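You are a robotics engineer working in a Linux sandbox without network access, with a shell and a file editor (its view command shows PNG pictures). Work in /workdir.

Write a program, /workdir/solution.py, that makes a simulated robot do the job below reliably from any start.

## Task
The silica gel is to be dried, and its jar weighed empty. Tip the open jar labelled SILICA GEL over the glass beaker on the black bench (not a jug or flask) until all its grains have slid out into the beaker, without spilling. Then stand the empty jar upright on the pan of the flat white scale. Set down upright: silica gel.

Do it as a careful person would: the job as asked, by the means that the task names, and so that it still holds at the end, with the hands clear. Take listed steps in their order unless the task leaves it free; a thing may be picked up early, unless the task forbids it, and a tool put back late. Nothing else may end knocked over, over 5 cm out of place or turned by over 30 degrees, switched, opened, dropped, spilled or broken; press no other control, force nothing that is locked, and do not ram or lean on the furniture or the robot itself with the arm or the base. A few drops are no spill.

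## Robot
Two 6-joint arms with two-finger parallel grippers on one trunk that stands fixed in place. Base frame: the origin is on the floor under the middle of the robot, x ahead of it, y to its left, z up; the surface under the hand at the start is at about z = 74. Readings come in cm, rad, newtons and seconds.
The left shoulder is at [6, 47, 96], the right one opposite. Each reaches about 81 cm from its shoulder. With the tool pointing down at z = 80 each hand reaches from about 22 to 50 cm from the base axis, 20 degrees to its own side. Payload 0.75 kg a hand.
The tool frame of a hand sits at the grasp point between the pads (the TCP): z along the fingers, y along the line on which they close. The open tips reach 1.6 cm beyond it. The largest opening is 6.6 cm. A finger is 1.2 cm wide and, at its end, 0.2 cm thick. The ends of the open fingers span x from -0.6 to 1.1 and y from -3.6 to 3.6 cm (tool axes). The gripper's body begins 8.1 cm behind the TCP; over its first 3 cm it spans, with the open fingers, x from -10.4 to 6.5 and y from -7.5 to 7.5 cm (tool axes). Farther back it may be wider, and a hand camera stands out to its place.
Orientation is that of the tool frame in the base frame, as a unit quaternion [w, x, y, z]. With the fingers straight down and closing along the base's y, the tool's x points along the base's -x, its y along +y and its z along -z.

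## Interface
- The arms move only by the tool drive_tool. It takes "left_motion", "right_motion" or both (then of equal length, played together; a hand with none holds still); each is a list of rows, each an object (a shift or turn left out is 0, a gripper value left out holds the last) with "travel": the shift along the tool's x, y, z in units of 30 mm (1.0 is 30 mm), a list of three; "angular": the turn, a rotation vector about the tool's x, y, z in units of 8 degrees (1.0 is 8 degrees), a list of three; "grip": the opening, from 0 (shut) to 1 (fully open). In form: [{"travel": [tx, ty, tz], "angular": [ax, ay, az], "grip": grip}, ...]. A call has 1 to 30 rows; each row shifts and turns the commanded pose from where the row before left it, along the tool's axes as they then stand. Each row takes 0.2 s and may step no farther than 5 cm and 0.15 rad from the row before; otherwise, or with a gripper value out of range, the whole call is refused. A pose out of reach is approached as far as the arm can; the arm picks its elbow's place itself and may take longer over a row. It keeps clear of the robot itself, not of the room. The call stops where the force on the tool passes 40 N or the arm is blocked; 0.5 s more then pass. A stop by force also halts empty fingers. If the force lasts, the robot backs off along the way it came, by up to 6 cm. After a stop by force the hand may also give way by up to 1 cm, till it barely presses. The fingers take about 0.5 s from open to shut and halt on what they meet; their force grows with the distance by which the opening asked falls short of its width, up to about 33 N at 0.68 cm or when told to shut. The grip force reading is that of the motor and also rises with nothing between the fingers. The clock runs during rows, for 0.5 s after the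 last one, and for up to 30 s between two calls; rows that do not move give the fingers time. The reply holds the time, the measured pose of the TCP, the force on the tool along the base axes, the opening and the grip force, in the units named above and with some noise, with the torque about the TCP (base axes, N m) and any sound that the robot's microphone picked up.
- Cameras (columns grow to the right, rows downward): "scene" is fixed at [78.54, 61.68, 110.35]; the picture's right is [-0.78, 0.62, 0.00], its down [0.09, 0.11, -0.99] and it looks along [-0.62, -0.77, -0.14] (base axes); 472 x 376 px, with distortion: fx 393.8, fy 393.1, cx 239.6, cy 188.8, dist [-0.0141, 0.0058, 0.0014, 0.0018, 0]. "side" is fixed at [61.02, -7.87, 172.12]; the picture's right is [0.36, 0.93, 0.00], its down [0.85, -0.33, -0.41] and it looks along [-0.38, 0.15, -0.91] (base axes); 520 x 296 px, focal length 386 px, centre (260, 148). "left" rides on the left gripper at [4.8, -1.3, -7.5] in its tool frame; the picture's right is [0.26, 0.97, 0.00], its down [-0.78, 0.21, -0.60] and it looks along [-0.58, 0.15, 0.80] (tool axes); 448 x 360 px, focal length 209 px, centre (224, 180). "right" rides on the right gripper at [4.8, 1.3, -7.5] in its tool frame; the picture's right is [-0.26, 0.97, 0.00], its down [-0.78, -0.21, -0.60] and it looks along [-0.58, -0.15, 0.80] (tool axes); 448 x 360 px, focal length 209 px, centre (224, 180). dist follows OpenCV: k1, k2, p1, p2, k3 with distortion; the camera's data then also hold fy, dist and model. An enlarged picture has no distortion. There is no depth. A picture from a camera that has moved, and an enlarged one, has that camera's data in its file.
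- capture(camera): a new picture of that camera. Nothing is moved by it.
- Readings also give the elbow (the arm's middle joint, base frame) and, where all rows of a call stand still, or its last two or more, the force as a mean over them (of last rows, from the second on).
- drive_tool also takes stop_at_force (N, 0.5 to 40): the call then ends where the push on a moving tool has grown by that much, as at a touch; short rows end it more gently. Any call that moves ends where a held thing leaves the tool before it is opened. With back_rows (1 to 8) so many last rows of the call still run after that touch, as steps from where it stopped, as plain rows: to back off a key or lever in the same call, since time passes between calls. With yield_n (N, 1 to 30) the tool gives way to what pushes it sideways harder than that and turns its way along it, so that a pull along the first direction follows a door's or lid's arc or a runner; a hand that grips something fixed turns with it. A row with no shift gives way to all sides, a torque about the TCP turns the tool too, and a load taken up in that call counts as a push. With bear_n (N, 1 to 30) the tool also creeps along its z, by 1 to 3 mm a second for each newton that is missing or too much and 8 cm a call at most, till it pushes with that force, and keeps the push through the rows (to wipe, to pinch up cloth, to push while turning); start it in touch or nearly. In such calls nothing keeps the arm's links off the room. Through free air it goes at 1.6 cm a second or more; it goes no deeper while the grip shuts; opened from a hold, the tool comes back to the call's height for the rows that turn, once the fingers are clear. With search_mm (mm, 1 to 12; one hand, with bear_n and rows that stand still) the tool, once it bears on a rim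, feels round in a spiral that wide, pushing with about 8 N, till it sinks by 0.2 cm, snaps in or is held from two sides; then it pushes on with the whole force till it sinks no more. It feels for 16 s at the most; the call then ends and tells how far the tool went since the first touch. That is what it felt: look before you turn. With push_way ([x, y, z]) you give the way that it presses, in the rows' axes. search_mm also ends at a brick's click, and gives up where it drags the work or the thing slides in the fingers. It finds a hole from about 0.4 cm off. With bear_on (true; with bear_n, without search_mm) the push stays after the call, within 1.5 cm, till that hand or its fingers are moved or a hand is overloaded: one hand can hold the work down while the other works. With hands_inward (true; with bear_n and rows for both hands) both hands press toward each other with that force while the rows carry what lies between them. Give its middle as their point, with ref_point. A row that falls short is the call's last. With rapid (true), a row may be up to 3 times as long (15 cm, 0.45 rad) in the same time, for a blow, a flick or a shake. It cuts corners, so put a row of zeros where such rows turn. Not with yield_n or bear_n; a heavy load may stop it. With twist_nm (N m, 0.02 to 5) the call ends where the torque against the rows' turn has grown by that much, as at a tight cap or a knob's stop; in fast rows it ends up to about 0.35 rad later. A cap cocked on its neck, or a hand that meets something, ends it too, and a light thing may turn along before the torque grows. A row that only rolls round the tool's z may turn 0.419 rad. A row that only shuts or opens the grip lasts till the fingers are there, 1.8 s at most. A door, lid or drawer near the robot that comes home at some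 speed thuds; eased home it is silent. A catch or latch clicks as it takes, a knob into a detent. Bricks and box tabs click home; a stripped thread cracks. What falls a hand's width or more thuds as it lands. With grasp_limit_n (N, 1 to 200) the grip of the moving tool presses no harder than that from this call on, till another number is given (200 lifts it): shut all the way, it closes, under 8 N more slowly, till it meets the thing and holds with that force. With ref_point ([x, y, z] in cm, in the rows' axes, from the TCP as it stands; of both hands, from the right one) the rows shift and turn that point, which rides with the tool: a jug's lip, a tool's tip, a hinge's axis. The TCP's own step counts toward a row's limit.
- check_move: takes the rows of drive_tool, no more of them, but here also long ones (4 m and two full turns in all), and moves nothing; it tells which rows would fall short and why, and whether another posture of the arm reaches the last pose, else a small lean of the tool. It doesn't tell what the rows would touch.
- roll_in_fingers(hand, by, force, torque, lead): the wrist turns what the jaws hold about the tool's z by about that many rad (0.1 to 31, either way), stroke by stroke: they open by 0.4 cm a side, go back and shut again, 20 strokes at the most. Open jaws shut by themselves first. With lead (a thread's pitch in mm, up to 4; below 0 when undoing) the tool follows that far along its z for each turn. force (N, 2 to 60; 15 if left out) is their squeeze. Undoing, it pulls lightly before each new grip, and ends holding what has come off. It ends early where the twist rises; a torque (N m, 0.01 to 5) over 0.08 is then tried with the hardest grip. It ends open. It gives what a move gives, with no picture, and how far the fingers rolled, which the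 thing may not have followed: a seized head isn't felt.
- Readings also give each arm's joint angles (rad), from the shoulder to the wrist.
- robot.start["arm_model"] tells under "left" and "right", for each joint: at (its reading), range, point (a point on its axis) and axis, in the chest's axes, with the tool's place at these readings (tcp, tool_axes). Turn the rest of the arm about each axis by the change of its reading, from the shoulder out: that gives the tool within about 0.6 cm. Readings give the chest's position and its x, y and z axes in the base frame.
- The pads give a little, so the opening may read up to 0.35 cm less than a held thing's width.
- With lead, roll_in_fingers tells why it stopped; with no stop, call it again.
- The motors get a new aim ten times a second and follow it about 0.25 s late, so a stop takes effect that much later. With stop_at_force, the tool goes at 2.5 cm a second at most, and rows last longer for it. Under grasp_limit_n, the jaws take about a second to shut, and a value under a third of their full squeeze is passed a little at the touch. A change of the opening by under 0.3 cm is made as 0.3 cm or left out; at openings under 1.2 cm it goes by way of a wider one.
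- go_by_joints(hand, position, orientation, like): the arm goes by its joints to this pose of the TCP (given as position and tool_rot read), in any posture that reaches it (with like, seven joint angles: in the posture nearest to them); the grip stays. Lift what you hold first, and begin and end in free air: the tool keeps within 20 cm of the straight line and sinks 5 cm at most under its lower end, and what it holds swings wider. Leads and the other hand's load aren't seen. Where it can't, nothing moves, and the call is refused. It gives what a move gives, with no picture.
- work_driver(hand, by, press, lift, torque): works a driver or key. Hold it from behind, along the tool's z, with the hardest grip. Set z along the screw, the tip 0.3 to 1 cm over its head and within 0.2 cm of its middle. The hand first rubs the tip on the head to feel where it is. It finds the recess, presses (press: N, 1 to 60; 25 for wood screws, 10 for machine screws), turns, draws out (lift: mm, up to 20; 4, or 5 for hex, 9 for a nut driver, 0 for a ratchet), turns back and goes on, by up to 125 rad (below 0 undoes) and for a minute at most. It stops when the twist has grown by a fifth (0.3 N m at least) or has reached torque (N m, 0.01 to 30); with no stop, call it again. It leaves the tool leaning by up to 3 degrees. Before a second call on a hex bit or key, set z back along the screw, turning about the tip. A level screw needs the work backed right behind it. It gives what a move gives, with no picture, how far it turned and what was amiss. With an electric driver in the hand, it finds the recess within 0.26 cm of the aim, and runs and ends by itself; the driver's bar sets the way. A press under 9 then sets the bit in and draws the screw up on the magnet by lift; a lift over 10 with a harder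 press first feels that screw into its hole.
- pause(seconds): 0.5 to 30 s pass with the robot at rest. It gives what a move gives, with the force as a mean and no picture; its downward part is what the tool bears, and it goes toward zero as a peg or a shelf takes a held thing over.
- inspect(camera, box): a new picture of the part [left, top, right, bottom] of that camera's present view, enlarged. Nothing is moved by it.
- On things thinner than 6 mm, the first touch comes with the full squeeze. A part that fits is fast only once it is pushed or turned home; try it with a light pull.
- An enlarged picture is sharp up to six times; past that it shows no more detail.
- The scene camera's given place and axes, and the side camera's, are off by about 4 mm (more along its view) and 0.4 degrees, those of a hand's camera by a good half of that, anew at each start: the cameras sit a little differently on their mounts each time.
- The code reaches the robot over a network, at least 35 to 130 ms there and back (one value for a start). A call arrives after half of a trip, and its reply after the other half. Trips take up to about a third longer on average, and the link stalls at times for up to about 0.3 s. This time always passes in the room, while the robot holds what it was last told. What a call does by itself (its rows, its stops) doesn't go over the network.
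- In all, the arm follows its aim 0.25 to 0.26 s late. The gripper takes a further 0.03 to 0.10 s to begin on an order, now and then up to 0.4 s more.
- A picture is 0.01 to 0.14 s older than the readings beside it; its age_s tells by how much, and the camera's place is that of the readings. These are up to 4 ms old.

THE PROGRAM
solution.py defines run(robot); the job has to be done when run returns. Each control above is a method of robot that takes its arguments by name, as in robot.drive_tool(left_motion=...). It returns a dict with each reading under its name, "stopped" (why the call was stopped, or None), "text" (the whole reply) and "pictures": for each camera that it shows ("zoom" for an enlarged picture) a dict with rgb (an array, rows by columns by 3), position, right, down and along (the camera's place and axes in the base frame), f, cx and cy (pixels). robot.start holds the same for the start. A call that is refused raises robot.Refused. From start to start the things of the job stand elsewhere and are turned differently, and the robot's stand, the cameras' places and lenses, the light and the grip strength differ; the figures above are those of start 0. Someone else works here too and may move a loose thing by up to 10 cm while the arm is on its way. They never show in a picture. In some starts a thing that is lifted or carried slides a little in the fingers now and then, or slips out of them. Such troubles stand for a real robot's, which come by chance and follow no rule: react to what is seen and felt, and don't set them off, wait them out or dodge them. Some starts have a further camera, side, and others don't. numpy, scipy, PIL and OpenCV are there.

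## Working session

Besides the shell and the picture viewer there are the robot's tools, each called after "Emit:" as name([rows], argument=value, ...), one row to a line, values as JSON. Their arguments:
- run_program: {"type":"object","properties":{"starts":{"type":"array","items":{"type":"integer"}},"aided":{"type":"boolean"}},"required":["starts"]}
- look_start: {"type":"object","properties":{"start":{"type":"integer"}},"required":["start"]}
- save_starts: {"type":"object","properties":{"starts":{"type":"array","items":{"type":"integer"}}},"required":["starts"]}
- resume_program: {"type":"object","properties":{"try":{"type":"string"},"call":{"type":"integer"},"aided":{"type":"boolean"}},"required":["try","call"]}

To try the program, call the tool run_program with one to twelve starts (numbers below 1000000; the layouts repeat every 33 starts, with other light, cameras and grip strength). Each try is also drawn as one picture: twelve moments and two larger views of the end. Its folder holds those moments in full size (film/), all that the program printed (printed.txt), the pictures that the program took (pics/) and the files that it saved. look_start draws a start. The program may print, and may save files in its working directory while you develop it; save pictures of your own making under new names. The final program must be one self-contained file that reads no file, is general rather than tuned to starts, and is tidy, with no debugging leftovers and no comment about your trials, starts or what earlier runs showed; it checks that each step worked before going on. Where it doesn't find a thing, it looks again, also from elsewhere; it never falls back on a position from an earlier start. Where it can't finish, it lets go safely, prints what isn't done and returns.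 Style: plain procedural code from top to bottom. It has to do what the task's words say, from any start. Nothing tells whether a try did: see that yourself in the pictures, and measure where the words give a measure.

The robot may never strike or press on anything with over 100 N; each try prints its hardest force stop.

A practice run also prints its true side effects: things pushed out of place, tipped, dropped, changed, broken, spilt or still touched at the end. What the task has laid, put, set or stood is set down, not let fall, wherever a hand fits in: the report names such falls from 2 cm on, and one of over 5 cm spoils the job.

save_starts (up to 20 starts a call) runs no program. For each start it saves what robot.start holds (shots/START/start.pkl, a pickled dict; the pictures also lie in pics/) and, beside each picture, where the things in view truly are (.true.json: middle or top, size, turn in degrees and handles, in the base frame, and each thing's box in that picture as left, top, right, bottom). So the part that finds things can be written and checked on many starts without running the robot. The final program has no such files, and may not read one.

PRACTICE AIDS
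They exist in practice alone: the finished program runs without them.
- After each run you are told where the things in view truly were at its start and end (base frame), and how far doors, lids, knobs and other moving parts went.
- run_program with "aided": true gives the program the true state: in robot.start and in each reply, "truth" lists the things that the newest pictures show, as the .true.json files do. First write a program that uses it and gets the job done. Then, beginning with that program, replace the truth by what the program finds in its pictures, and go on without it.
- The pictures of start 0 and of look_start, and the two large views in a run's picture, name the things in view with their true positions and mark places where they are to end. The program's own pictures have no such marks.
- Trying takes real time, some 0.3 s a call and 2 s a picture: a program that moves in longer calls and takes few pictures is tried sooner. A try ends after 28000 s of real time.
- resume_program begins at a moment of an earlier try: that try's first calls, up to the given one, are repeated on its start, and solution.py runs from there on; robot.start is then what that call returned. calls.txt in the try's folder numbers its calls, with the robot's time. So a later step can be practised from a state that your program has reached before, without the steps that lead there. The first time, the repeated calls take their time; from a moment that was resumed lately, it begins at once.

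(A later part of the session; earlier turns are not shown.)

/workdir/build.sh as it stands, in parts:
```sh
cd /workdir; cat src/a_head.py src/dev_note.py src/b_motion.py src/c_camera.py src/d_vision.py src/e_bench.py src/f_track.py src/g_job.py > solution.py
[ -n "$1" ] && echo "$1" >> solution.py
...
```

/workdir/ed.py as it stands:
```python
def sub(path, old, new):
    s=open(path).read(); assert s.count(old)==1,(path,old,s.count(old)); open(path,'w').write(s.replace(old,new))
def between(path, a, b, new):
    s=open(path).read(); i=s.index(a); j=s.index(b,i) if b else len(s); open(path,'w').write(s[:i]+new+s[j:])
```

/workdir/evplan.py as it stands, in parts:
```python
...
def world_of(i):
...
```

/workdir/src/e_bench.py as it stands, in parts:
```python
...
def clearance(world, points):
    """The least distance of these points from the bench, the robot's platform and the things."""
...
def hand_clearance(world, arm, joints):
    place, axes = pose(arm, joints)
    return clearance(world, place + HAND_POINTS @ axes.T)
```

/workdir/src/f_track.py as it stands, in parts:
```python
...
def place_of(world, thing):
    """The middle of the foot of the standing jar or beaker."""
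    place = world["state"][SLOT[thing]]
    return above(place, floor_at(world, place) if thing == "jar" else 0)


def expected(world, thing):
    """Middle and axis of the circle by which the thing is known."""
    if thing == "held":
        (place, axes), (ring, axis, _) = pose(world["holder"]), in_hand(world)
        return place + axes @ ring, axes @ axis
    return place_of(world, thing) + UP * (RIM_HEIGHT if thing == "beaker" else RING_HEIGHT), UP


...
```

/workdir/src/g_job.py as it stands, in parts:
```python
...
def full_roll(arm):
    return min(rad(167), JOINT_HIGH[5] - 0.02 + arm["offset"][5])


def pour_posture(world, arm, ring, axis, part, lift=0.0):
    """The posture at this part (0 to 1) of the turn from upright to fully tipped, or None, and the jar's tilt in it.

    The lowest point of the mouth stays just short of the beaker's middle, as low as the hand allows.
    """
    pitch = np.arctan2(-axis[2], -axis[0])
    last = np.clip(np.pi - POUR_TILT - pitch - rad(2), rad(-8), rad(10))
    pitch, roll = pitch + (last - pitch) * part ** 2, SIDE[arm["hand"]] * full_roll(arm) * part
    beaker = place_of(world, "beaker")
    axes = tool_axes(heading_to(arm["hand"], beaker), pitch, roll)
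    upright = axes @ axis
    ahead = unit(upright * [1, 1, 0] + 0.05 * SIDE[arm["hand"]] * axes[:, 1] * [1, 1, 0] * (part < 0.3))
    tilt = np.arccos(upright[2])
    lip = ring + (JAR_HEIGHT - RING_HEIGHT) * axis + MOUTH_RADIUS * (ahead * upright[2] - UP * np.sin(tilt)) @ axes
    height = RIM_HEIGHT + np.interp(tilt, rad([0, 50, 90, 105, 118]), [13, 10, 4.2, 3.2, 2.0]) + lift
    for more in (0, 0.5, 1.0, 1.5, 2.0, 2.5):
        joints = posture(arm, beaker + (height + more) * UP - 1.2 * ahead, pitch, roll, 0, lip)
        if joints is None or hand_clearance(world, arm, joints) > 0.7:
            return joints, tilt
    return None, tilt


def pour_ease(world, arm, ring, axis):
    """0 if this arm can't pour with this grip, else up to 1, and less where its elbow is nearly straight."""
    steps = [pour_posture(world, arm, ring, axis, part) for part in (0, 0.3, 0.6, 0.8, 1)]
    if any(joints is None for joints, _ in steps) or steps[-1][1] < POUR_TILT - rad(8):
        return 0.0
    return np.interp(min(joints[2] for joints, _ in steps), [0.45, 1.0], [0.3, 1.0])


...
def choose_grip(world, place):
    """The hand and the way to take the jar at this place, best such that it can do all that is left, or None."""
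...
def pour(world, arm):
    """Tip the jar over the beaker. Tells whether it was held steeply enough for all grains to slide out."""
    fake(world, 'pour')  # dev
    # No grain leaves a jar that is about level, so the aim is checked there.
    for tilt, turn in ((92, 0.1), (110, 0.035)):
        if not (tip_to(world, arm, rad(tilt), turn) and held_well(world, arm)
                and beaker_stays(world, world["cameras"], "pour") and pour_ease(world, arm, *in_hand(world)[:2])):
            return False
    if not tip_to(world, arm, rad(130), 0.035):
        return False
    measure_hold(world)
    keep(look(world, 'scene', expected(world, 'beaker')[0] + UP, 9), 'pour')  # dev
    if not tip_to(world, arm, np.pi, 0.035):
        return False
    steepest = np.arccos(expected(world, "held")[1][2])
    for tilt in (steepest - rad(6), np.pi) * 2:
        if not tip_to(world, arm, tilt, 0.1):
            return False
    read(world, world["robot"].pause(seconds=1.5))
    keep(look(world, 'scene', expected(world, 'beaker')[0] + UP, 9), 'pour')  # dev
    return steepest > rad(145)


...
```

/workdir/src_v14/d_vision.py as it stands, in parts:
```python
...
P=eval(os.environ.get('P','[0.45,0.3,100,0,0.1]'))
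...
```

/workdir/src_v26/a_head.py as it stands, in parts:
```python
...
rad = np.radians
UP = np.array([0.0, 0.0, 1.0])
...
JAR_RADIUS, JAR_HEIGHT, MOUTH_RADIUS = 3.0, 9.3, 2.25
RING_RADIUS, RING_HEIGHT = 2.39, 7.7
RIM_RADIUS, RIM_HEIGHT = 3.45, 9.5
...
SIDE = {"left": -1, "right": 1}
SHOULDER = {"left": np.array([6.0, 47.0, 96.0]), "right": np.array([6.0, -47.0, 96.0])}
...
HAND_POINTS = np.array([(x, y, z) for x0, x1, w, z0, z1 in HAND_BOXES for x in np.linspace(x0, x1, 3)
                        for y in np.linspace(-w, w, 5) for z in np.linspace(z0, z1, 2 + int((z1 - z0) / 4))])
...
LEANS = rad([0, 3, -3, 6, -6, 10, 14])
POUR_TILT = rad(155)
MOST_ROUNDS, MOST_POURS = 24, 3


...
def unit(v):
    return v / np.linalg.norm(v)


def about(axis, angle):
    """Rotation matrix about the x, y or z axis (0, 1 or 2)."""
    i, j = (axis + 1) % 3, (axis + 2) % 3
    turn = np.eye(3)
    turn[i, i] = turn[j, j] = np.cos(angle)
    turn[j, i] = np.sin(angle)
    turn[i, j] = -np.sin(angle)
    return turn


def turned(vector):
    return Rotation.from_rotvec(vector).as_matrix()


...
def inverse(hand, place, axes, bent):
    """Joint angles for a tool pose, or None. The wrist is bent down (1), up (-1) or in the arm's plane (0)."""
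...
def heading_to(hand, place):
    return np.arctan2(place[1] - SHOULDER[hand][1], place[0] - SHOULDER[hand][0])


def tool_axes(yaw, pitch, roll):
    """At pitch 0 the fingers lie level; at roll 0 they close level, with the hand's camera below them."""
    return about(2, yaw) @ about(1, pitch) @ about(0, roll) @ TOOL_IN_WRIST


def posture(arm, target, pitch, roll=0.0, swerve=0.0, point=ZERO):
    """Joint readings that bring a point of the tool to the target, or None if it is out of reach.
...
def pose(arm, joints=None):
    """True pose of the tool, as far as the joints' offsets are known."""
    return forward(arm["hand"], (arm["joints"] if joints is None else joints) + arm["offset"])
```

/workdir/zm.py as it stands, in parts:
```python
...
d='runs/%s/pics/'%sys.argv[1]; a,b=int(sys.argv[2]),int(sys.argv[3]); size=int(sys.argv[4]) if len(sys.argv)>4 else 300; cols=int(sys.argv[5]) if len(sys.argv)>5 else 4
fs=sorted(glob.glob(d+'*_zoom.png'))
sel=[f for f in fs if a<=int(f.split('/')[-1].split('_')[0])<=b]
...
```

```bash
cd /workdir; cat evplan.py; cat t6.py | head -40; ls shots | wc -l
```

```text
import importlib.util,sys,pickle,json,glob,numpy as np,time
sp=importlib.util.spec_from_file_location('sol','solution.py'); M=importlib.util.module_from_spec(sp); sp.loader.exec_module(M)
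class R: pass
def world_of(i):
    r=R(); r.start=pickle.load(open(f'shots/{i}/start.pkl','rb')); w=M.make_world(r)
    th={}
    for f in glob.glob(f'shots/{i}/pics/*.true.json'):
        for t in json.load(open(f))['things']: th[t['name']]=t
    w['state'][36:38]=th['silica gel jar']['centre'][:2]; w['state'][38:40]=th['lab beaker']['centre'][:2]
    w['scale']=np.array(th['bench scale']['centre'][:2]),0.0
    tr=[t for n,t in th.items() if 'tray' in n]
    w['room']=np.full(M.MAP[0].shape,50.)
    for t in tr:
        c=t['centre']; y=np.radians(t['yaw']); dx=M.MAP[0]-c[0]; dy=M.MAP[1]-c[1]
        a=abs(dx*np.cos(y)+dy*np.sin(y))-t['size'][0]/2; b=abs(-dx*np.sin(y)+dy*np.cos(y))-t['size'][1]/2
        w['room']=np.minimum(w['room'],np.hypot(np.maximum(a,0),np.maximum(b,0)))
    return w,th
if __name__=='__main__':
  for i in range(33):
    w,th=world_of(i); t0=time.time()
    way=M.choose_grip(w,M.place_of(w,'jar'))
    print(i,'jar',w['state'][36:38],'beaker',w['state'][38:40],'scale',w['scale'][0],th['bench scale'].get('yaw'),way['arm']['hand'],np.degrees([way['pitch'],way['swerve']]),round(way['merit'],2),'ease L/R',[round(M.ease_after_grip(w,a,np.radians(26)),2) for a in w['arms'].values()],'pan L/R',[M.way_to_pan(w,a,np.radians(26),M.foot_at_grip(np.radians(26))) is not None for a in w['arms'].values()],round(time.time()-t0,1))
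from evplan import *
def scan(w,arm,a,b,foot,held=True):
    ps=[M.pose(arm,q) for q in np.linspace(a,b,30)]; ax=-M.unit(foot)
    hc=min(M.hand_clearance(w,arm,q) for q in np.linspace(a,b,30))
    jc=min(M.clearance(w,M.circle(p+A@foot,3.0,A@ax,12)) for p,A in ps); fz=min((p+A@foot)[2]-74 for p,A in ps)
    tilt=max(np.degrees(np.arccos(min(1,(A@ax)[2]))) for p,A in ps)
    return 'hand %.1f jar %.1f foot %.1f tilt %2.0f'%(hc,jc,fz,tilt)
for i in range(33):
    w,th=world_of(i); way=M.choose_grip(w,M.place_of(w,'jar')); arm=way['arm']; foot=way['foot']
    a=M.on_the_way(arm,way,*M.WAY_IN[0]); h=M.pour_posture(w,arm,foot-7.7*M.unit(foot),-M.unit(foot),0,2.5)[0]
    pw=M.way_to_pan(w,arm,way['pitch'],foot)
    print(i,arm['hand'][0],int(np.degrees(way['swerve'])),'|',scan(w,arm,a,h,foot),'|',pw and (scan(w,arm,h-[.12,0,0,0,0,0],M.on_the_way(arm,pw,*M.WAY_IN[0]),foot),int(np.degrees(pw['swerve'])),round(np.degrees(pw['lean'])),round(float(np.linalg.norm(pw['place'][:2]-M.pan_middle(w))),1)))
60
```

```bash
cd /workdir; cat > t8.py <<'EOF'
from evplan import *
np.set_printoptions(precision=2,suppress=True,linewidth=200)
rng=np.random.default_rng(0)
def parts(w,arm,q):
    p,A=M.pose(arm,q); P=p+M.HAND_POINTS@A.T
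    c=np.array([M.clearance(w,x[None]) for x in P]); k=c.argmin(); return c[k],M.HAND_POINTS[k],P[k]
for i in range(33):
    w,th=world_of(i); way=M.choose_grip(w,M.place_of(w,'jar')); arm=way['arm']; foot=way['foot']; ax=-M.unit(foot); ring=foot+7.7*ax
    ok=0;N=40
    for k in range(N):
        r=ring+rng.normal(0,0.3,3)*[1,0.2,1]; p=way['pitch']+rng.normal(0,0.03); a=np.array([-np.cos(p),0,-np.sin(p)])
        ok+=M.pour_ease(w,arm,r,a)>0
    q,t=M.pour_posture(w,arm,ring,ax,1)
    if q is None: print(i,'none'); continue
    p,A=M.pose(arm,q); lip=(p+A@(ring+1.6*ax))[2]-2.25*np.sin(t)-83.5
    print(i,arm['hand'][0],'pitch',round(np.degrees(way['pitch'])),'beaker',w['state'][38:40],'ok %.2f'%(ok/N),'tilt %.0f lip %.1f'%(np.degrees(t),lip),*parts(w,arm,q)[1:],'%.2f'%parts(w,arm,q)[0])
EOF
python3 t8.py
```

```text
0 l pitch 26 beaker [44.8 18.5] ok 0.97 tilt 154 lip 2.0 [-11.    2.5  -8.1] [39.43 21.84 79.2 ] 2.07
1 r pitch 26 beaker [45.7 13.7] ok 1.00 tilt 154 lip 2.0 [-11.   -2.5  -8.1] [41.82  8.7  79.2 ] 2.08
2 r pitch 26 beaker [44.6 10.1] ok 0.95 tilt 154 lip 2.0 [-11.   -2.5  -8.1] [40.64  5.16 79.2 ] 2.08
3 l pitch 26 beaker [50.6 24.2] ok 0.95 tilt 154 lip 2.0 [-11.    2.5  -8.1] [44.76 26.64 79.2 ] 2.07
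4 l pitch 26 beaker [43.9 17.9] ok 0.97 tilt 154 lip 2.0 [-11.    2.5  -8.1] [38.6  21.36 79.2 ] 2.07
5 l pitch 26 beaker [44.7 17.9] ok 1.00 tilt 154 lip 2.0 [-11.    2.5  -8.1] [39.37 21.3  79.2 ] 2.07
6 l pitch 26 beaker [49.3 29.8] ok 0.97 tilt 154 lip 2.0 [-11.    2.5  -8.1] [43.26 31.68 79.2 ] 2.07
7 l pitch 26 beaker [48.9 28.4] ok 0.97 tilt 154 lip 2.0 [-11.    2.5  -8.1] [42.92 30.47 79.2 ] 2.07
8 r pitch 26 beaker [45.7  2.5] ok 0.95 tilt 154 lip 2.0 [-11.   -2.5  -8.1] [41.36 -2.1  79.2 ] 2.08
9 l pitch 26 beaker [44.2 19.7] ok 0.97 tilt 154 lip 2.0 [-11.    2.5  -8.1] [38.79 22.97 79.2 ] 2.07
10 r pitch 26 beaker [50.6  5.1] ok 0.97 tilt 154 lip 2.0 [-11.   -2.5  -8.1] [46.11  0.64 79.2 ] 2.08
11 l pitch 26 beaker [51.6 26.6] ok 0.97 tilt 154 lip 2.0 [-11.    2.5  -8.1] [45.64 28.73 79.2 ] 2.07
12 l pitch 26 beaker [43.4 23. ] ok 0.95 tilt 154 lip 2.0 [-11.    2.5  -8.1] [37.84 26.   79.2 ] 2.07
13 l pitch 26 beaker [45.2 16.3] ok 1.00 tilt 154 lip 2.0 [-11.    2.5  -8.1] [39.93 19.8  79.2 ] 2.07
14 l pitch 26 beaker [43.1 23.9] ok 0.97 tilt 154 lip 2.0 [-11.    2.5  -8.1] [37.5  26.83 79.2 ] 2.07
15 l pitch 26 beaker [43.9 27.4] ok 0.97 tilt 154 lip 2.0 [-11.    2.5  -8.1] [38.08 29.88 79.2 ] 2.07
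16 l pitch 26 beaker [51.  13.1] ok 0.97 tilt 154 lip 2.0 [-11.    2.5  -8.1] [45.66 16.5  79.2 ] 2.08
17 l pitch 26 beaker [44.6 17.4] ok 0.97 tilt 154 lip 2.0 [-11.    2.5  -8.1] [39.3  20.85 79.2 ] 2.07
18 l pitch 26 beaker [46.5 24.7] ok 0.95 tilt 154 lip 2.0 [-11.    2.5  -8.1] [40.74 27.32 79.2 ] 2.07
19 l pitch 26 beaker [44.  28.5] ok 0.93 tilt 154 lip 2.0 [-11.    2.5  -8.1] [38.12 30.84 79.2 ] 2.07
20 l pitch 26 beaker [44.5 23.7] ok 0.93 tilt 154 lip 2.0 [-11.    2.5  -8.1] [38.86 26.56 79.2 ] 2.07
21 l pitch 26 beaker [44.3 29.3] ok 1.00 tilt 154 lip 2.0 [-11.    2.5  -8.1] [38.38 31.52 79.2 ] 2.07
22 l pitch 26 beaker [43.8 18.5] ok 0.93 tilt 154 lip 2.0 [-11.    2.5  -8.1] [38.47 21.91 79.2 ] 2.07
23 l pitch 26 beaker [44.7 17.5] ok 0.90 tilt 154 lip 2.0 [-11.    2.5  -8.1] [39.39 20.94 79.2 ] 2.07
24 l pitch 26 beaker [43.1 17.4] ok 0.97 tilt 154 lip 2.0 [-11.    2.5  -8.1] [37.87 20.96 79.2 ] 2.07
25 l pitch 26 beaker [43.1 16.8] ok 0.93 tilt 154 lip 2.0 [-11.    2.5  -8.1] [37.9  20.41 79.2 ] 2.07
26 l pitch 26 beaker [49.2 29.7] ok 1.00 tilt 154 lip 2.0 [-11.    2.5  -8.1] [43.17 31.6  79.2 ] 2.07
27 l pitch 26 beaker [45.   8.4] ok 0.90 tilt 154 lip 2.0 [-11.    2.5  -8.1] [40.17 12.48 79.2 ] 2.08
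28 r pitch 32 beaker [43.7  2.2] ok 0.82 tilt 153 lip 2.0 [-11.   -2.5  -8.1] [40.16 -1.61 78.59] 0.95
29 l pitch 26 beaker [52.6 32.9] ok 0.88 tilt 154 lip 2.0 [-11.    2.5  -8.1] [46.42 34.26 79.2 ] 2.07
30 l pitch 26 beaker [45.3 19.8] ok 0.90 tilt 154 lip 2.0 [-11.    2.5  -8.1] [39.84 22.99 79.2 ] 2.07
31 r pitch 32 beaker [46.8  8.8] ok 0.72 tilt 153 lip 2.0 [-11.   -2.5  -8.1] [43.34  4.92 78.59] 0.95
32 l pitch 26 beaker [44.3 33.9] ok 1.00 tilt 154 lip 2.0 [-11.    2.5  -8.1] [38.18 35.5  79.2 ] 2.07/workdir/solution.py:939: RuntimeWarning: invalid value encountered in arccos
  tilt = np.arccos(upright[2])
```

```bash
cd /workdir; ls runs | wc -l; for d in runs/*; do n=$(grep -c "slipped out" $d/printed.txt 2>/dev/null); b=$(grep -c "sits badly" $d/printed.txt 2>/dev/null); if [ "$n$b" != "00" ]; then echo -n "$(basename $d):out=$n,bad=$b  "; fi; done; echo; ls runs | cut -c1-3 | uniq -c | tr '\n' ' '; echo; sed -n 36,64p runs/026_start150091/calls.txt | tr '\n' ';'; ls runs/026_start150091/pics/*.png | sed 's/.*pics.//;s/_zoom.png//' | head -70 | tr '\n' ' '
```

```text
90
014_start16:out=1,bad=0  014_start27:out=1,bad=0  014_start31:out=1,bad=0  014_start7:out=2,bad=0  022_start10:out=0,bad=4  023_start1555:out=1,bad=3  023_start2022:out=0,bad=1  023_start3186:out=1,bad=0  023_start3418:out=0,bad=1  024_start10:out=0,bad=1  025_start1:out=0,bad=3  025_start26:out=0,bad=1  025_start30:out=1,bad=0  025_start32:out=0,bad=1  026_start145571:out=1,bad=0  026_start177240:out=1,bad=1  
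      1 003       1 004       3 005       3 006       1 007       1 008       1 009       2 010      10 012       1 013      12 014       1 015       1 016       1 017       1 018       1 019       1 020       1 021       8 022      12 023       4 024       8 025      12 026       3 027 
36 19.8 s inspect;37 19.9 s inspect;38 20.0 s inspect;39 23.3 s go_by_joints;40 24.6 s drive_tool;41 25.4 s drive_tool;42 25.4 s inspect;43 25.7 s inspect;44 26.0 s inspect;45 26.2 s inspect;46 26.6 s inspect;47 26.7 s inspect;48 26.8 s inspect;49 28.0 s drive_tool;50 28.8 s drive_tool;51 28.8 s inspect;52 29.1 s inspect;53 29.4 s inspect;54 29.6 s inspect;55 30.0 s inspect;56 30.1 s inspect;57 30.2 s inspect;58 32.2 s drive_tool;59 33.0 s drive_tool;60 36.7 s drive_tool;61 40.7 s go_by_joints;62 40.8 s inspect;63 41.1 s inspect;64 41.4 s inspect;000_left.png 000_right.png 000_scene.png 000_side.png 003 004 005 007 008 009 010 011 012 013 014 015 016 017 018 019 020 021 022 025 026 027 028 029 030 031 032 034 035 036 037 039 040 041 046 047 048 049 050 051 052 055 056 057 058 060 061 062 068 069 070 071 072 074 075 076 077 078 079 080 082 083 084 085 086 087 
```

```bash
cd /workdir; python3 - <<'EOF'
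from ed import *
between('src/g_job.py','def pour_posture','def pour_ease','''def pour_posture(world, arm, ring, axis, part, lift=0.0):
    """The posture at this part (0 to 1) of the turn from upright to fully tipped, or None, and the jar's tilt in it.

    The lowest point of the mouth stays just short of the beaker's middle and close over the rim. Where the hand
    needs more room, it is higher or, once the jar is steep, right over the middle.
    """
    pitch = np.arctan2(-axis[2], -axis[0])
    last = np.clip(np.pi - POUR_TILT - pitch - rad(2), rad(-8), rad(10))
    pitch, roll = pitch + (last - pitch) * part ** 2, SIDE[arm["hand"]] * full_roll(arm) * part
    beaker = place_of(world, "beaker")
    axes = tool_axes(heading_to(arm["hand"], beaker), pitch, roll)
    upright = axes @ axis
    ahead = unit(upright * [1, 1, 0] + 0.05 * SIDE[arm["hand"]] * axes[:, 1] * [1, 1, 0] * (part < 0.3))
    tilt = tilt_of(upright)
    lip = ring + (JAR_HEIGHT - RING_HEIGHT) * axis + MOUTH_RADIUS * (ahead * upright[2] - UP * np.sin(tilt)) @ axes
    height = RIM_HEIGHT + np.interp(tilt, rad([0, 50, 90, 105, 118]), [13, 10, 4.2, 3.2, 2.0]) + lift
    for higher, farther in POUR_LEEWAY:
        short = 1.2 - farther * np.interp(tilt, rad([115, 135]), [0, 1])
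        joints = posture(arm, beaker + (height + higher) * UP - short * ahead, pitch, roll, 0, lip)
        if joints is None or hand_clearance(world, arm, joints) > 0.7:
            return joints, tilt
    return None, tilt

''')
sub('src/a_head.py','POUR_TILT = rad(155)\n','POUR_TILT = rad(155)\nPOUR_LEEWAY = sorted(((0.5 * i, 0.4 * j) for i in range(6) for j in range(4)), key=sum)\n')
sub('src/a_head.py','''def about(axis''','''def tilt_of(axis):
    return np.arctan2(np.hypot(axis[0], axis[1]), axis[2])

def about(axis''')
sub('src/g_job.py','steepest = np.arccos(expected(world, "held")[1][2])','steepest = tilt_of(expected(world, "held")[1])')
EOF
grep -n "def about" -B6 src/a_head.py | head -12; sh build.sh; python3 t8.py | cut -c1-70 | awk '{print $1,$2,$4,$(NF-5),$(NF-4),$(NF-3)}' | head -0; cat > t9.py <<'EOF'
from evplan import *
np.set_printoptions(precision=2,suppress=True,linewidth=200)
for i in (8,28,31,10,0):
    w,th=world_of(i); way=M.choose_grip(w,M.place_of(w,'jar')); arm=way['arm']
    print('layout',i,arm['hand'])
    for p in (20,23,26,29,32,35,38,41):
        a=np.array([-np.cos(np.radians(p)),0,-np.sin(np.radians(p))]); row=''
        for up in (1.9,2.3,2.7,3.3,4.0,5.0):
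            for deep in (-0.8,0,0.8):
                r=up*a+deep*np.array([np.sin(np.radians(p)),0,-np.cos(np.radians(p))])
                row+='#' if M.pour_ease(w,arm,r,a)>0 else '.'
            row+=' '
        print('  ',p,row)
EOF
python3 t9.py
```

```text
71-    return v / np.linalg.norm(v)
72-
73-
74-def tilt_of(axis):
75-    return np.arctan2(np.hypot(axis[0], axis[1]), axis[2])
76-
77:def about(axis, angle):
layout 8 right
   20 ### ### ### ### ### ### 
   23 ### ### ### ### ### ### 
   26 ### ### ### ### ### ### 
   29 ### ### ### ### ### ### 
   32 ### ### ### ### ### ##. 
   35 ### ### ### ### ### ##. 
   38 ### ### ### ### ##. ##. 
   41 ... ... ... ... ... ... 
layout 28 right
   20 ### ### ### ### ### ### 
   23 ### ### ### ### ### ### 
   26 ### ### ### ### ### ### 
   29 ### ### ### ### ### ### 
   32 ### ### ### ### ### ##. 
   35 ### ### ### ### ### ##. 
   38 ### ### ### ### ##. ##. 
   41 ... ... ... ... ... ... 
layout 31 right
   20 ### ### ### ### ### ### 
   23 ### ### ### ### ### ### 
   26 ### ### ### ### ### ### 
   29 ### ### ### ### ### ### 
   32 ### ### ### ### ### ##. 
   35 ### ### ### ### ### ##. 
   38 ### ### ### ### ##. ##. 
   41 ... ... ... ... ... ... 
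layout 10 right
   20 ### ### ### ### ### ### 
   23 ### ### ### ### ### ### 
   26 ### ### ### ### ### ### 
   29 ### ### ### ### ### ### 
   32 ### ### ### ### ### ##. 
   35 ### ### ### ### ### ##. 
   38 ### ### ### ### ##. ##. 
   41 ... ... ... ... ... ... 
layout 0 left
   20 ### ### ### ### ### ### 
   23 ### ### ### ### ### ### 
   26 ### ### ### ### ### ### 
   29 ### ### ### ### ### ### 
   32 ### ### ### ### ### ##. 
   35 ### ### ### ### ### ##. 
   38 ### ### ### ### ##. ##. 
   41 ... ... ... ... ... ... 
```

```bash
cd /workdir; cat > t10.py <<'EOF'
from evplan import *
np.set_printoptions(precision=2,suppress=True,linewidth=200)
rad=np.radians; UP=M.UP
def joints_at(arm,place,axes,bent):
    q=M.inverse(arm['hand'],place,axes,bent)
    return q if q is not None and np.all((q>M.JOINT_LOW)&(q<M.JOINT_HIGH)) else None
def best(w,c,h,pitches,rolls):
    a=np.array([np.cos(h),np.sin(h),0]); out=[]
    for arm in w['arms'].values():
        for p in pitches:
            for f in rolls:
                axes=M.turned(a*rad(f))@M.tool_axes(h+np.pi,np.pi/2-rad(p),np.pi)
                assert abs((a@axes)[0]+np.cos(rad(p)))<1e-6 and abs((a@axes)[2]+np.sin(rad(p)))<1e-6,(a@axes)
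                for bent in (1,-1):
                    tw=M.unit((M.SHOULDER[arm['hand']]-c)*[1,1,0])
                    path=[joints_at(arm,c+up*UP+back*tw,axes,bent) for back,up in ((4,14),(2,9),(0,5),(0,0))]
                    if any(q is None for q in path) or abs(np.diff(path,axis=0)).max()>1: continue
                    room=min(M.hand_clearance(w,arm,q) for q in path)
                    if room>0.4: out.append((min(room,1.2)-0.01*abs(f),arm['hand'][0],p,f,bent))
    return max(out) if out else None
tot=0;n=0
for i in (0,8,10,14,30):
    w,th=world_of(i); j=M.place_of(w,'jar')
    for d in ((0,0),(-5,4),(-5,-4)):
        c=j+[*d,3]; row=''
        if np.linalg.norm(c[:2]-w['state'][38:40])<8: continue
        for h in range(0,360,20):
            b=best(w,c,rad(h),(22,28,34),(0,10,-10,20,-20)); row+=(b[1] if b[4]>0 else b[1].upper()) if b else '.'; tot+=b is not None; n+=1
        print(i,c[:2],row)
print(tot/n)
EOF
python3 t10.py
```

```text
0 [48.4  5. ] .......lllrrrrr...
0 [43.4  9. ] .........Llrlrr...
0 [43.4  1. ] .lll..llrrrrrRrrr.
8 [43.2 -8.2] r.......rrrrrRrrrr
8 [38.2 -4.2] .......rrrRrrrrrR.
8 [ 38.2 -12.2] ..................
10 [53.6 -9.2] .......rRrrrrrrr..
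10 [48.6 -5.2] ........rrrrrrrrr.
10 [ 48.6 -13.2] .........rRrr.....
14 [ 48.2 -11.8] ....rrrrrrrrrrrRrr
14 [43.2 -7.8] r...llrRrrrrrrrrrr
14 [ 43.2 -15.8] ..................
30 [44.7  0.4] ..llLlllrrrrrrrrr.
30 [39.7  4.4] lll..llllrlrrRrRrl
30 [39.7 -3.6] ..lLllll..rrrrRrRr
0.5370370370370371
```

```bash
cd /workdir; cat > t10.py <<'EOF'
from evplan import *
np.set_printoptions(precision=2,suppress=True,linewidth=200)
rad=np.radians; UP=M.UP
def joints_at(arm,place,axes,bent):
    q=M.inverse(arm['hand'],place,axes,bent)
    return q if q is not None and np.all((q>M.JOINT_LOW)&(q<M.JOINT_HIGH)) else None
def best(w,c,h,pitches,rolls,mode,bents):
    a=np.array([np.cos(h),np.sin(h),0]); why=set()
    for f in rolls:
        for arm in w['arms'].values():
            for p in pitches:
                axes=M.turned(a*rad(f))@M.tool_axes(h+np.pi,np.pi/2-rad(p),np.pi)
                for bent in bents:
                    tw=M.unit((M.SHOULDER[arm['hand']]-c)*[1,1,0])
                    if mode==0: pts=[c+up*UP+back*a for back,up in M.WAY_IN]
                    elif mode==1: pts=[c+up*UP for back,up in M.WAY_IN]
                    else: pts=[c+up*UP+tw*0.6*max(0,up-6) for back,up in M.WAY_IN]
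                    path=[joints_at(arm,t,axes,bent) for t in pts]
                    if any(q is None for q in path) or abs(np.diff(path,axis=0)).max()>1: continue
                    room=min(M.hand_clearance(w,arm,q) for q in path)
                    if room<0.4: continue
                    up=M.posture(arm,pts[0]+2*UP,rad(p),0)
                    if up is None: why.add('u'); continue
                    P=[M.pose(arm,q) for q in np.linspace(path[0],up,12)]
                    tilt=max(M.tilt_of(A@(a@axes)) for _,A in P); low=min(x[2] for x,_ in P)-74; hc=min(M.hand_clearance(w,arm,q) for q in np.linspace(path[0],up,12))
                    if tilt>rad(100): why.add('t'); continue
                    if low<15 or hc<1.5: why.add('c'); continue
                    return arm['hand'][0] if bent>0 else arm['hand'][0].upper()
    return '.' if not why else {'u':'?','t':'/','c':'_'}[sorted(why)[-1]]
W={i:world_of(i)[0] for i in (0,8,10,14,30,3,12)}
for mode,bents in ((0,(1,-1)),(1,(1,-1)),(2,(1,-1)),(2,(1,))):
  tot=0;n=0
  for i,w in W.items():
    j=M.place_of(w,'jar'); rows=''
    for d in ((0,0),(-5,3)):
        c=j+[*d,3]; row=''
        if np.linalg.norm(c[:2]-w['state'][38:40])<8: continue
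        for h in range(0,360,20):
            b=best(w,c,rad(h),(26,20,33),(0,12,-12,24,-24),mode,bents); row+=b; tot+=b.isalpha(); n+=1
        rows+=' %s %s'%(c[:2].round(),row)
    if mode==2: print(i,rows)
  print(mode,bents,tot/n)
EOF
python3 t10.py
```

```text
0 (1, -1) 0.49603174603174605
1 (1, -1) 0.5119047619047619
0  [48.  5.] ...l...l.lllrr.... [43.  8.] .........lllll....
8  [43. -8.] ........lrrrrrrrrr [38. -5.] .......lllrrrrrrr.
10  [54. -9.] ........rrr.rrr... [49. -6.] ........rrrrrrrr..
14  [ 48. -12.] .....rrrrrr.rrrrrr [43. -9.] ...._lrllrrrrrrrrr
30  [45.  0.] ...llllllllrrrrr.. [40.  3.] .ll..llllllllrrr..
3  [54. -0.] .....llll.rrrr.... [49.  2.] ....lllllllrrrr...
12  [45.  5.] ..ll..llllllrrr... [40.  8.] lll...lllllllll___
2 (1, -1) 0.5515873015873016
0  [48.  5.] ...l...l.lllrr.... [43.  8.] .........lllll....
8  [43. -8.] ........lrrrrrrrrr [38. -5.] .......lllrrrrrrr.
10  [54. -9.] ........rrr.rrr... [49. -6.] ........rrrrrrrr..
14  [ 48. -12.] .....rrrrrr.rrrrrr [43. -9.] ...._lrllrrrrrrrrr
30  [45.  0.] ...llllllllrrrrr.. [40.  3.] .ll..llllllllrrr..
3  [54. -0.] .....llll.rrrr.... [49.  2.] ....lllllllrrrr...
12  [45.  5.] ..ll..llllllrrr... [40.  8.] lll...lllllllll___
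2 (1,) 0.5515873015873016
```

```bash
cd /workdir; sed -n '/^def on_the_way/,/^def way_to_pan/p;/^def view_from/,/^def tip_to/p;/^def on_pan/,$p' src/g_job.py | cut -c1-200; sed -n '/^def place_of/,/^def in_camera/p;/^def sight/,/^def observe/p;/^def glimpses/,/^def beaker_stays/p' src/f_track.py | cut -c1-160; sed -n '/^def posture/,/^def pose/p' src/*.py
```

```text
def on_the_way(arm, way, back, up):
    """The posture with the jar's foot, real or to be, that far behind and above the way's end."""
    yaw = heading_to(arm["hand"], way["place"]) + way["swerve"]
    target = way["place"] + up * UP - back * np.array([np.cos(yaw), np.sin(yaw), 0])
    return posture(arm, target, way["pitch"] + way["lean"], 0, way["swerve"], way["foot"])


def best_way(world, arm, place, pitch, foot, placing=False):
    """The way to a jar standing at this place that keeps the hand clearest of everything, or None.

    For placing, the jar may lean a little, and the arm needs reach to spare to press it down.
    """
    best = None
    for lean in LEANS if placing else [0.0]:
        for swerve in (0, -15, 15, -25, 25, -35, -45, -55, -65, -80):
            way = dict(place=place, pitch=pitch, foot=foot, lean=lean, swerve=SIDE[arm["hand"]] * rad(swerve))
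            path = [on_the_way(arm, way, *point) for point in WAY_IN]
            if any(joints is None for joints in path) or (placing and on_the_way(arm, way, -0.5, -2.5) is None):
                continue
            room = min(hand_clearance(world, arm, joints) for joints in path)
            way["merit"] = min(room, 1.7) - 0.003 * abs(swerve) - 6 * abs(lean)
            if room > 0.5 and (best is None or way["merit"] > best["merit"]):
                best = way
    return best


def way_to_pan(world, arm, pitch, foot):
def view_from(world, arm, place, height, back, pitch, roll):
    """Take a hand to where its camera looks down on a place."""
    toward = unit((above(place, 0) - SHOULDER[arm["hand"]]) * [1, 1, 0])
    for more in (0, 5, 10, 15):
        joints = posture(arm, above(place, height) - (back + more) * toward, pitch, roll)
        if joints is not None:
            return swing(world, arm, joints)
    return False


def survey(world):
    """Find jar, beaker and scale, from further places if one of them doesn't show."""
    cameras = world["cameras"]
    for turn in range(1 + len(PATCHES)):
        for arm in world["arms"].values():
            park(world, arm)
        if turn:
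            arm = world["arms"]["right" if PATCHES[turn - 1][1] < 0 else "left"]
            view_from(world, arm, PATCHES[turn - 1], 36, 16, rad(22), SIDE[arm["hand"]] * rad(160))
        if locate(world, "jar", cameras) and locate(world, "beaker", cameras) and map_bench(world, cameras):
            return True
    return False


def follow(world, arm, way, points):
    """Glide through those of these points of a way that are in reach."""
    return glide(world, arm, [on_the_way(arm, way, *point) for point in points], 1.2)


def still_held(world, arm):
    """Whether the jar is in the fingers. If it isn't, the hand gets clear of it."""
    if world["holder"] and arm["gap"] < 3.5:
        print("The jar has slipped out of the fingers.")
        loosen(world, "jar", expected(world, "held")[0][:2])
        world["holder"] = None
        rise(world, arm)
        set_grip(world, arm, 1)
    return world["holder"] is not None


def held_well(world, arm):
    """Measure how the jar sits in the hand. Tells whether the fingers are on its straight part, near its widest."""
    if not still_held(world, arm) or not measure_hold(world):
        return False
    ring, axis, _ = in_hand(world)
    return arm["gap"] > 5.2 and 1.9 < ring @ axis < 6.0 and np.linalg.norm(ring - (ring @ axis) * axis) < 2.0


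def reach_in(world, arm, way):
    """Bring the open fingers round the jar. Backs out if it or the beaker has moved, or the hand meets something."""
    planned = way["place"]
    if not swing(world, arm, on_the_way(arm, way, *WAY_IN[0])):
        return False
    for k in range(1, len(WAY_IN)):
        joints = on_the_way(arm, way, *WAY_IN[k])
        fine = joints is not None and settle(world, arm, joints, 1.5 if k < 3 else 0.8) < 0.8
        note('way in', WAY_IN[k], fine, joints is not None and pose(arm)[0] - pose(arm, joints)[0], arm['joints'], DEV['reply'][arm['hand'] + '_force'])  # dev
        if fine and k < 3:
            fine = (observe(world, "jar", world["cameras"]) > 0
                    and np.linalg.norm(place_of(world, "jar") - planned) < MOVED
                    and beaker_stays(world, others(world, arm), "pick"))
        if not fine:
            follow(world, arm, way, WAY_IN[k - 1::-1])
            return False
        way["place"] = place_of(world, "jar")
    return True


def pick(world, arm):
    """Grip the jar from the side and lift it. Tells whether it is held well; one that sits badly is put back."""
    fake(world, 'view')  # dev
    cameras = world["cameras"]
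    for other in world["arms"].values():
        if other is not arm:
            park(world, other)
    # Close views from two postures show how the joints are off, before the hand goes near anything.
    if not arm["practised"]:
        view_from(world, arm, place_of(world, "beaker"), 25, 7, rad(22), SIDE[arm["hand"]] * rad(160))
        observe(world, "jar", cameras)
        observe(world, "beaker", cameras)
        arm["practised"] = True
    view_from(world, arm, place_of(world, "jar"), 21, 11, rad(55), 0)
    if not (locate(world, "jar", cameras) and beaker_stays(world, cameras, "pick")):
        return False
    fake(world, 'reach')  # dev
    way = choose_grip(world, place_of(world, "jar"))
    if way: note('grip', way['arm']['hand'], np.degrees([way['pitch'], way['swerve']]), way['merit'], way['useful'], 'offsets', np.degrees(arm['offset']))  # dev
    if way is None or way["arm"] is not arm or not reach_in(world, arm, way):
        return False
    set_grip(world, arm, 0)
    note('gap', arm['gap'], DEV['truth'].get('silica gel jar'))  # dev
    if not 5.2 < arm["gap"] < 6.25:
        set_grip(world, arm, 1)
        follow(world, arm, way, WAY_IN[-2::-1])
        return False
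    place, axes = pose(arm)
    ring, axis = (expected(world, "jar")[0] - place) @ axes, UP @ axes
    world["holder"], world["way back"] = arm, way
    world["found"].discard("jar")
    loosen(world, "held", [ring[0], 0, ring[2], np.arctan2(-axis[2], -axis[0]), 0])
    fake(world, 'lift', arm, way)  # dev
    lifted = follow(world, arm, way, [(0, 3), (0, 9), WAY_IN[0]])
    if fake(world, 'unchecked'): return True  # dev
    if held_well(world, arm) and lifted:
        return True
    if world["holder"]:
        print("The jar sits badly in the fingers and is put back.")
        way_back = best_way(world, arm, way["place"], in_hand(world)[2], foot_in_hand(world), placing=True)
        set_down(world, arm, way_back or way)
    return False


def tip_to(world, arm, tilt, turn, lift=0.0):
def on_pan(world):
    return np.linalg.norm(place_of(world, "jar")[:2] - pan_middle(world)) < 3.6


def do_job(world):
    """Work in rounds, each of which starts from what is seen. Gives what stood in the way, or None when done."""
    doubt = None
    for _ in range(MOST_ROUNDS):
        if world["holder"] is None:
            if not survey(world):
                return "jar, beaker and scale were not all found"
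            if world["empty"] and on_pan(world):
                return doubt
            grip = choose_grip(world, place_of(world, "jar"))
            if grip is None:
                return "no hand gets at the jar"
            arms = world["arms"].values()
            if not world["empty"] and not any(ease_after_grip(world, arm, GRIP_PITCHES[0]) for arm in arms):
                return "no hand can pour over the beaker"
            if pick(world, grip["arm"]) and not world["empty"]:
                empty_jar(world, grip["arm"])
        if not world["empty"] and world["pours"] >= MOST_POURS:
            world["empty"] = True
            doubt = "something still shows in the jar, though it was fully tipped %d times" % MOST_POURS
        if world["holder"]:
            put_away(world, world["holder"])
    return "the jar was handled too often"


def run(robot):
    world = make_world(robot)
    try:
        obstacle = do_job(world)
    except robot.Refused as why:
        obstacle = "a call was refused (%s)" % why
    arm = world["holder"]
    if arm:
        way = way_to_bench(world, arm) or world["way back"]
        swing(world, arm, on_the_way(arm, way, *WAY_IN[0]))
        set_down(world, arm, way)
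    note('offsets', np.degrees(world['state'][:12]))  # dev
    if 'scale' in world: keep(look(world, 'scene', expected(world, 'beaker')[0] - 4 * UP, 9), 'end'); keep(look(world, world['cameras'][0], expected(world, 'beaker')[0] - 4 * UP, 12), 'end'); keep(loo
    if obstacle is None:
        print("Done: the gel is poured and the jar stands on the scale.")
    else:
        print("Not done, as %s. The gel is %spoured; the jar is %son the scale."
              % (obstacle, "" if world["pours"] else "not ", "" if world["empty"] and on_pan(world) else "not "))
def place_of(world, thing):
    """The middle of the foot of the standing jar or beaker."""
    place = world["state"][SLOT[thing]]
    return above(place, floor_at(world, place) if thing == "jar" else 0)


def expected(world, thing):
    """Middle and axis of the circle by which the thing is known."""
    if thing == "held":
        (place, axes), (ring, axis, _) = pose(world["holder"]), in_hand(world)
        return place + axes @ ring, axes @ axis
    return place_of(world, thing) + UP * (RIM_HEIGHT if thing == "beaker" else RING_HEIGHT), UP


def in_camera(world, shot, thing):
def sight(world, name, thing, least_reach=2.5):
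    """Look for the thing round its expected place with one camera."""
    view, (middle, axis) = whole_view(world, name), expected(world, thing)
    slope = view["axes"] @ slopes(world, lambda: in_camera(world, view, thing)[0])[1]
    doubt, flat = slope @ world["spread"] @ slope.T, np.eye(3) - np.outer(axis, axis)
    across = max(least_reach, min(10.0, 1.5 + 2.2 * np.sqrt(np.linalg.eigvalsh(flat @ doubt @ flat)[-1])))
    along = min(6.0, 0.2 + 2.2 * np.sqrt(axis @ doubt @ axis))
    shot = look(world, name, middle, across + 3, axis, max(1.5, 0.7 * along))
    if shot is None:
        return None
    if thing == "beaker":
        jar = world["state"][SLOT["jar"]] if "jar" in world["found"] else np.full(2, np.inf)
        found = find_rim(shot, middle, axis, across, along, jar)
    else:
        found = find_ring(shot, middle, axis, across, along)
    keep(shot, thing, found=found, middle=middle, axis=axis, across=across, along=along, holder=bool(world['holder']))  # dev
    if found is None or found[2] < (0.5 if thing == "beaker" else 0.65) or found[1] @ axis < 0.85:
        note('   ', name, thing, 'nothing', found[2] if found else None, across, along)  # dev
        return None
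    return {"shot": shot, "thing": thing, "fit": found[2], "place": found[0],
            "middle": (found[0] - shot["place"]) @ shot["axes"], "axis": found[1] @ shot["axes"]}


def observe(world, thing, cameras):
def glimpses(world, thing, patches, cameras):
    """Places on these patches of the bench where a single camera seems to see the thing."""
    for patch in patches:
        for name in cameras:
            loosen(world, thing, patch)
            sighting = sight(world, name, thing, PATCH_RADIUS)
            if sighting:
                yield sighting["place"][:2]


def locate(world, thing, cameras):
    """Confirm where the jar or the beaker stands, or search round its last place and, with empty hands, all over
    the bench. A new place takes two views, or one clear view of a jar that was seen before."""
    if thing in world["found"] and observe(world, thing, cameras) > 0:
        return True
    last = [world["state"][SLOT[thing]].copy()] if world["state"][SLOT[thing]].any() else []
    note('  SEARCH', thing)  # dev
    guesses = glimpses(world, thing, last + ([] if world["holder"] else PATCHES), cameras)
    if not best_guess(world, thing, guesses, cameras, 0.85 if thing == "jar" and last else 1.0, 1.6):
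        return False
    world["found"].add(thing)
    return True


def beaker_stays(world, cameras, stage):
def posture(arm, target, pitch, roll=0.0, swerve=0.0, point=ZERO):
    """Joint readings that bring a point of the tool to the target, or None if it is out of reach.

    The fingers point away from the shoulder, turned from that by swerve about the vertical.
    """
    hand, place = arm["hand"], target
    for _ in range(5):
        axes = tool_axes(heading_to(hand, place) + swerve, pitch, roll)
        place = target - axes @ point
    joints = inverse(hand, place, axes, 0 if swerve == 0 else 1 if pitch > rad(55) else -1)
    if joints is None:
        return None
    joints = joints - arm["offset"]
    return joints if np.all((joints > JOINT_LOW) & (joints < JOINT_HIGH)) else None


def pose(arm, joints=None):
```

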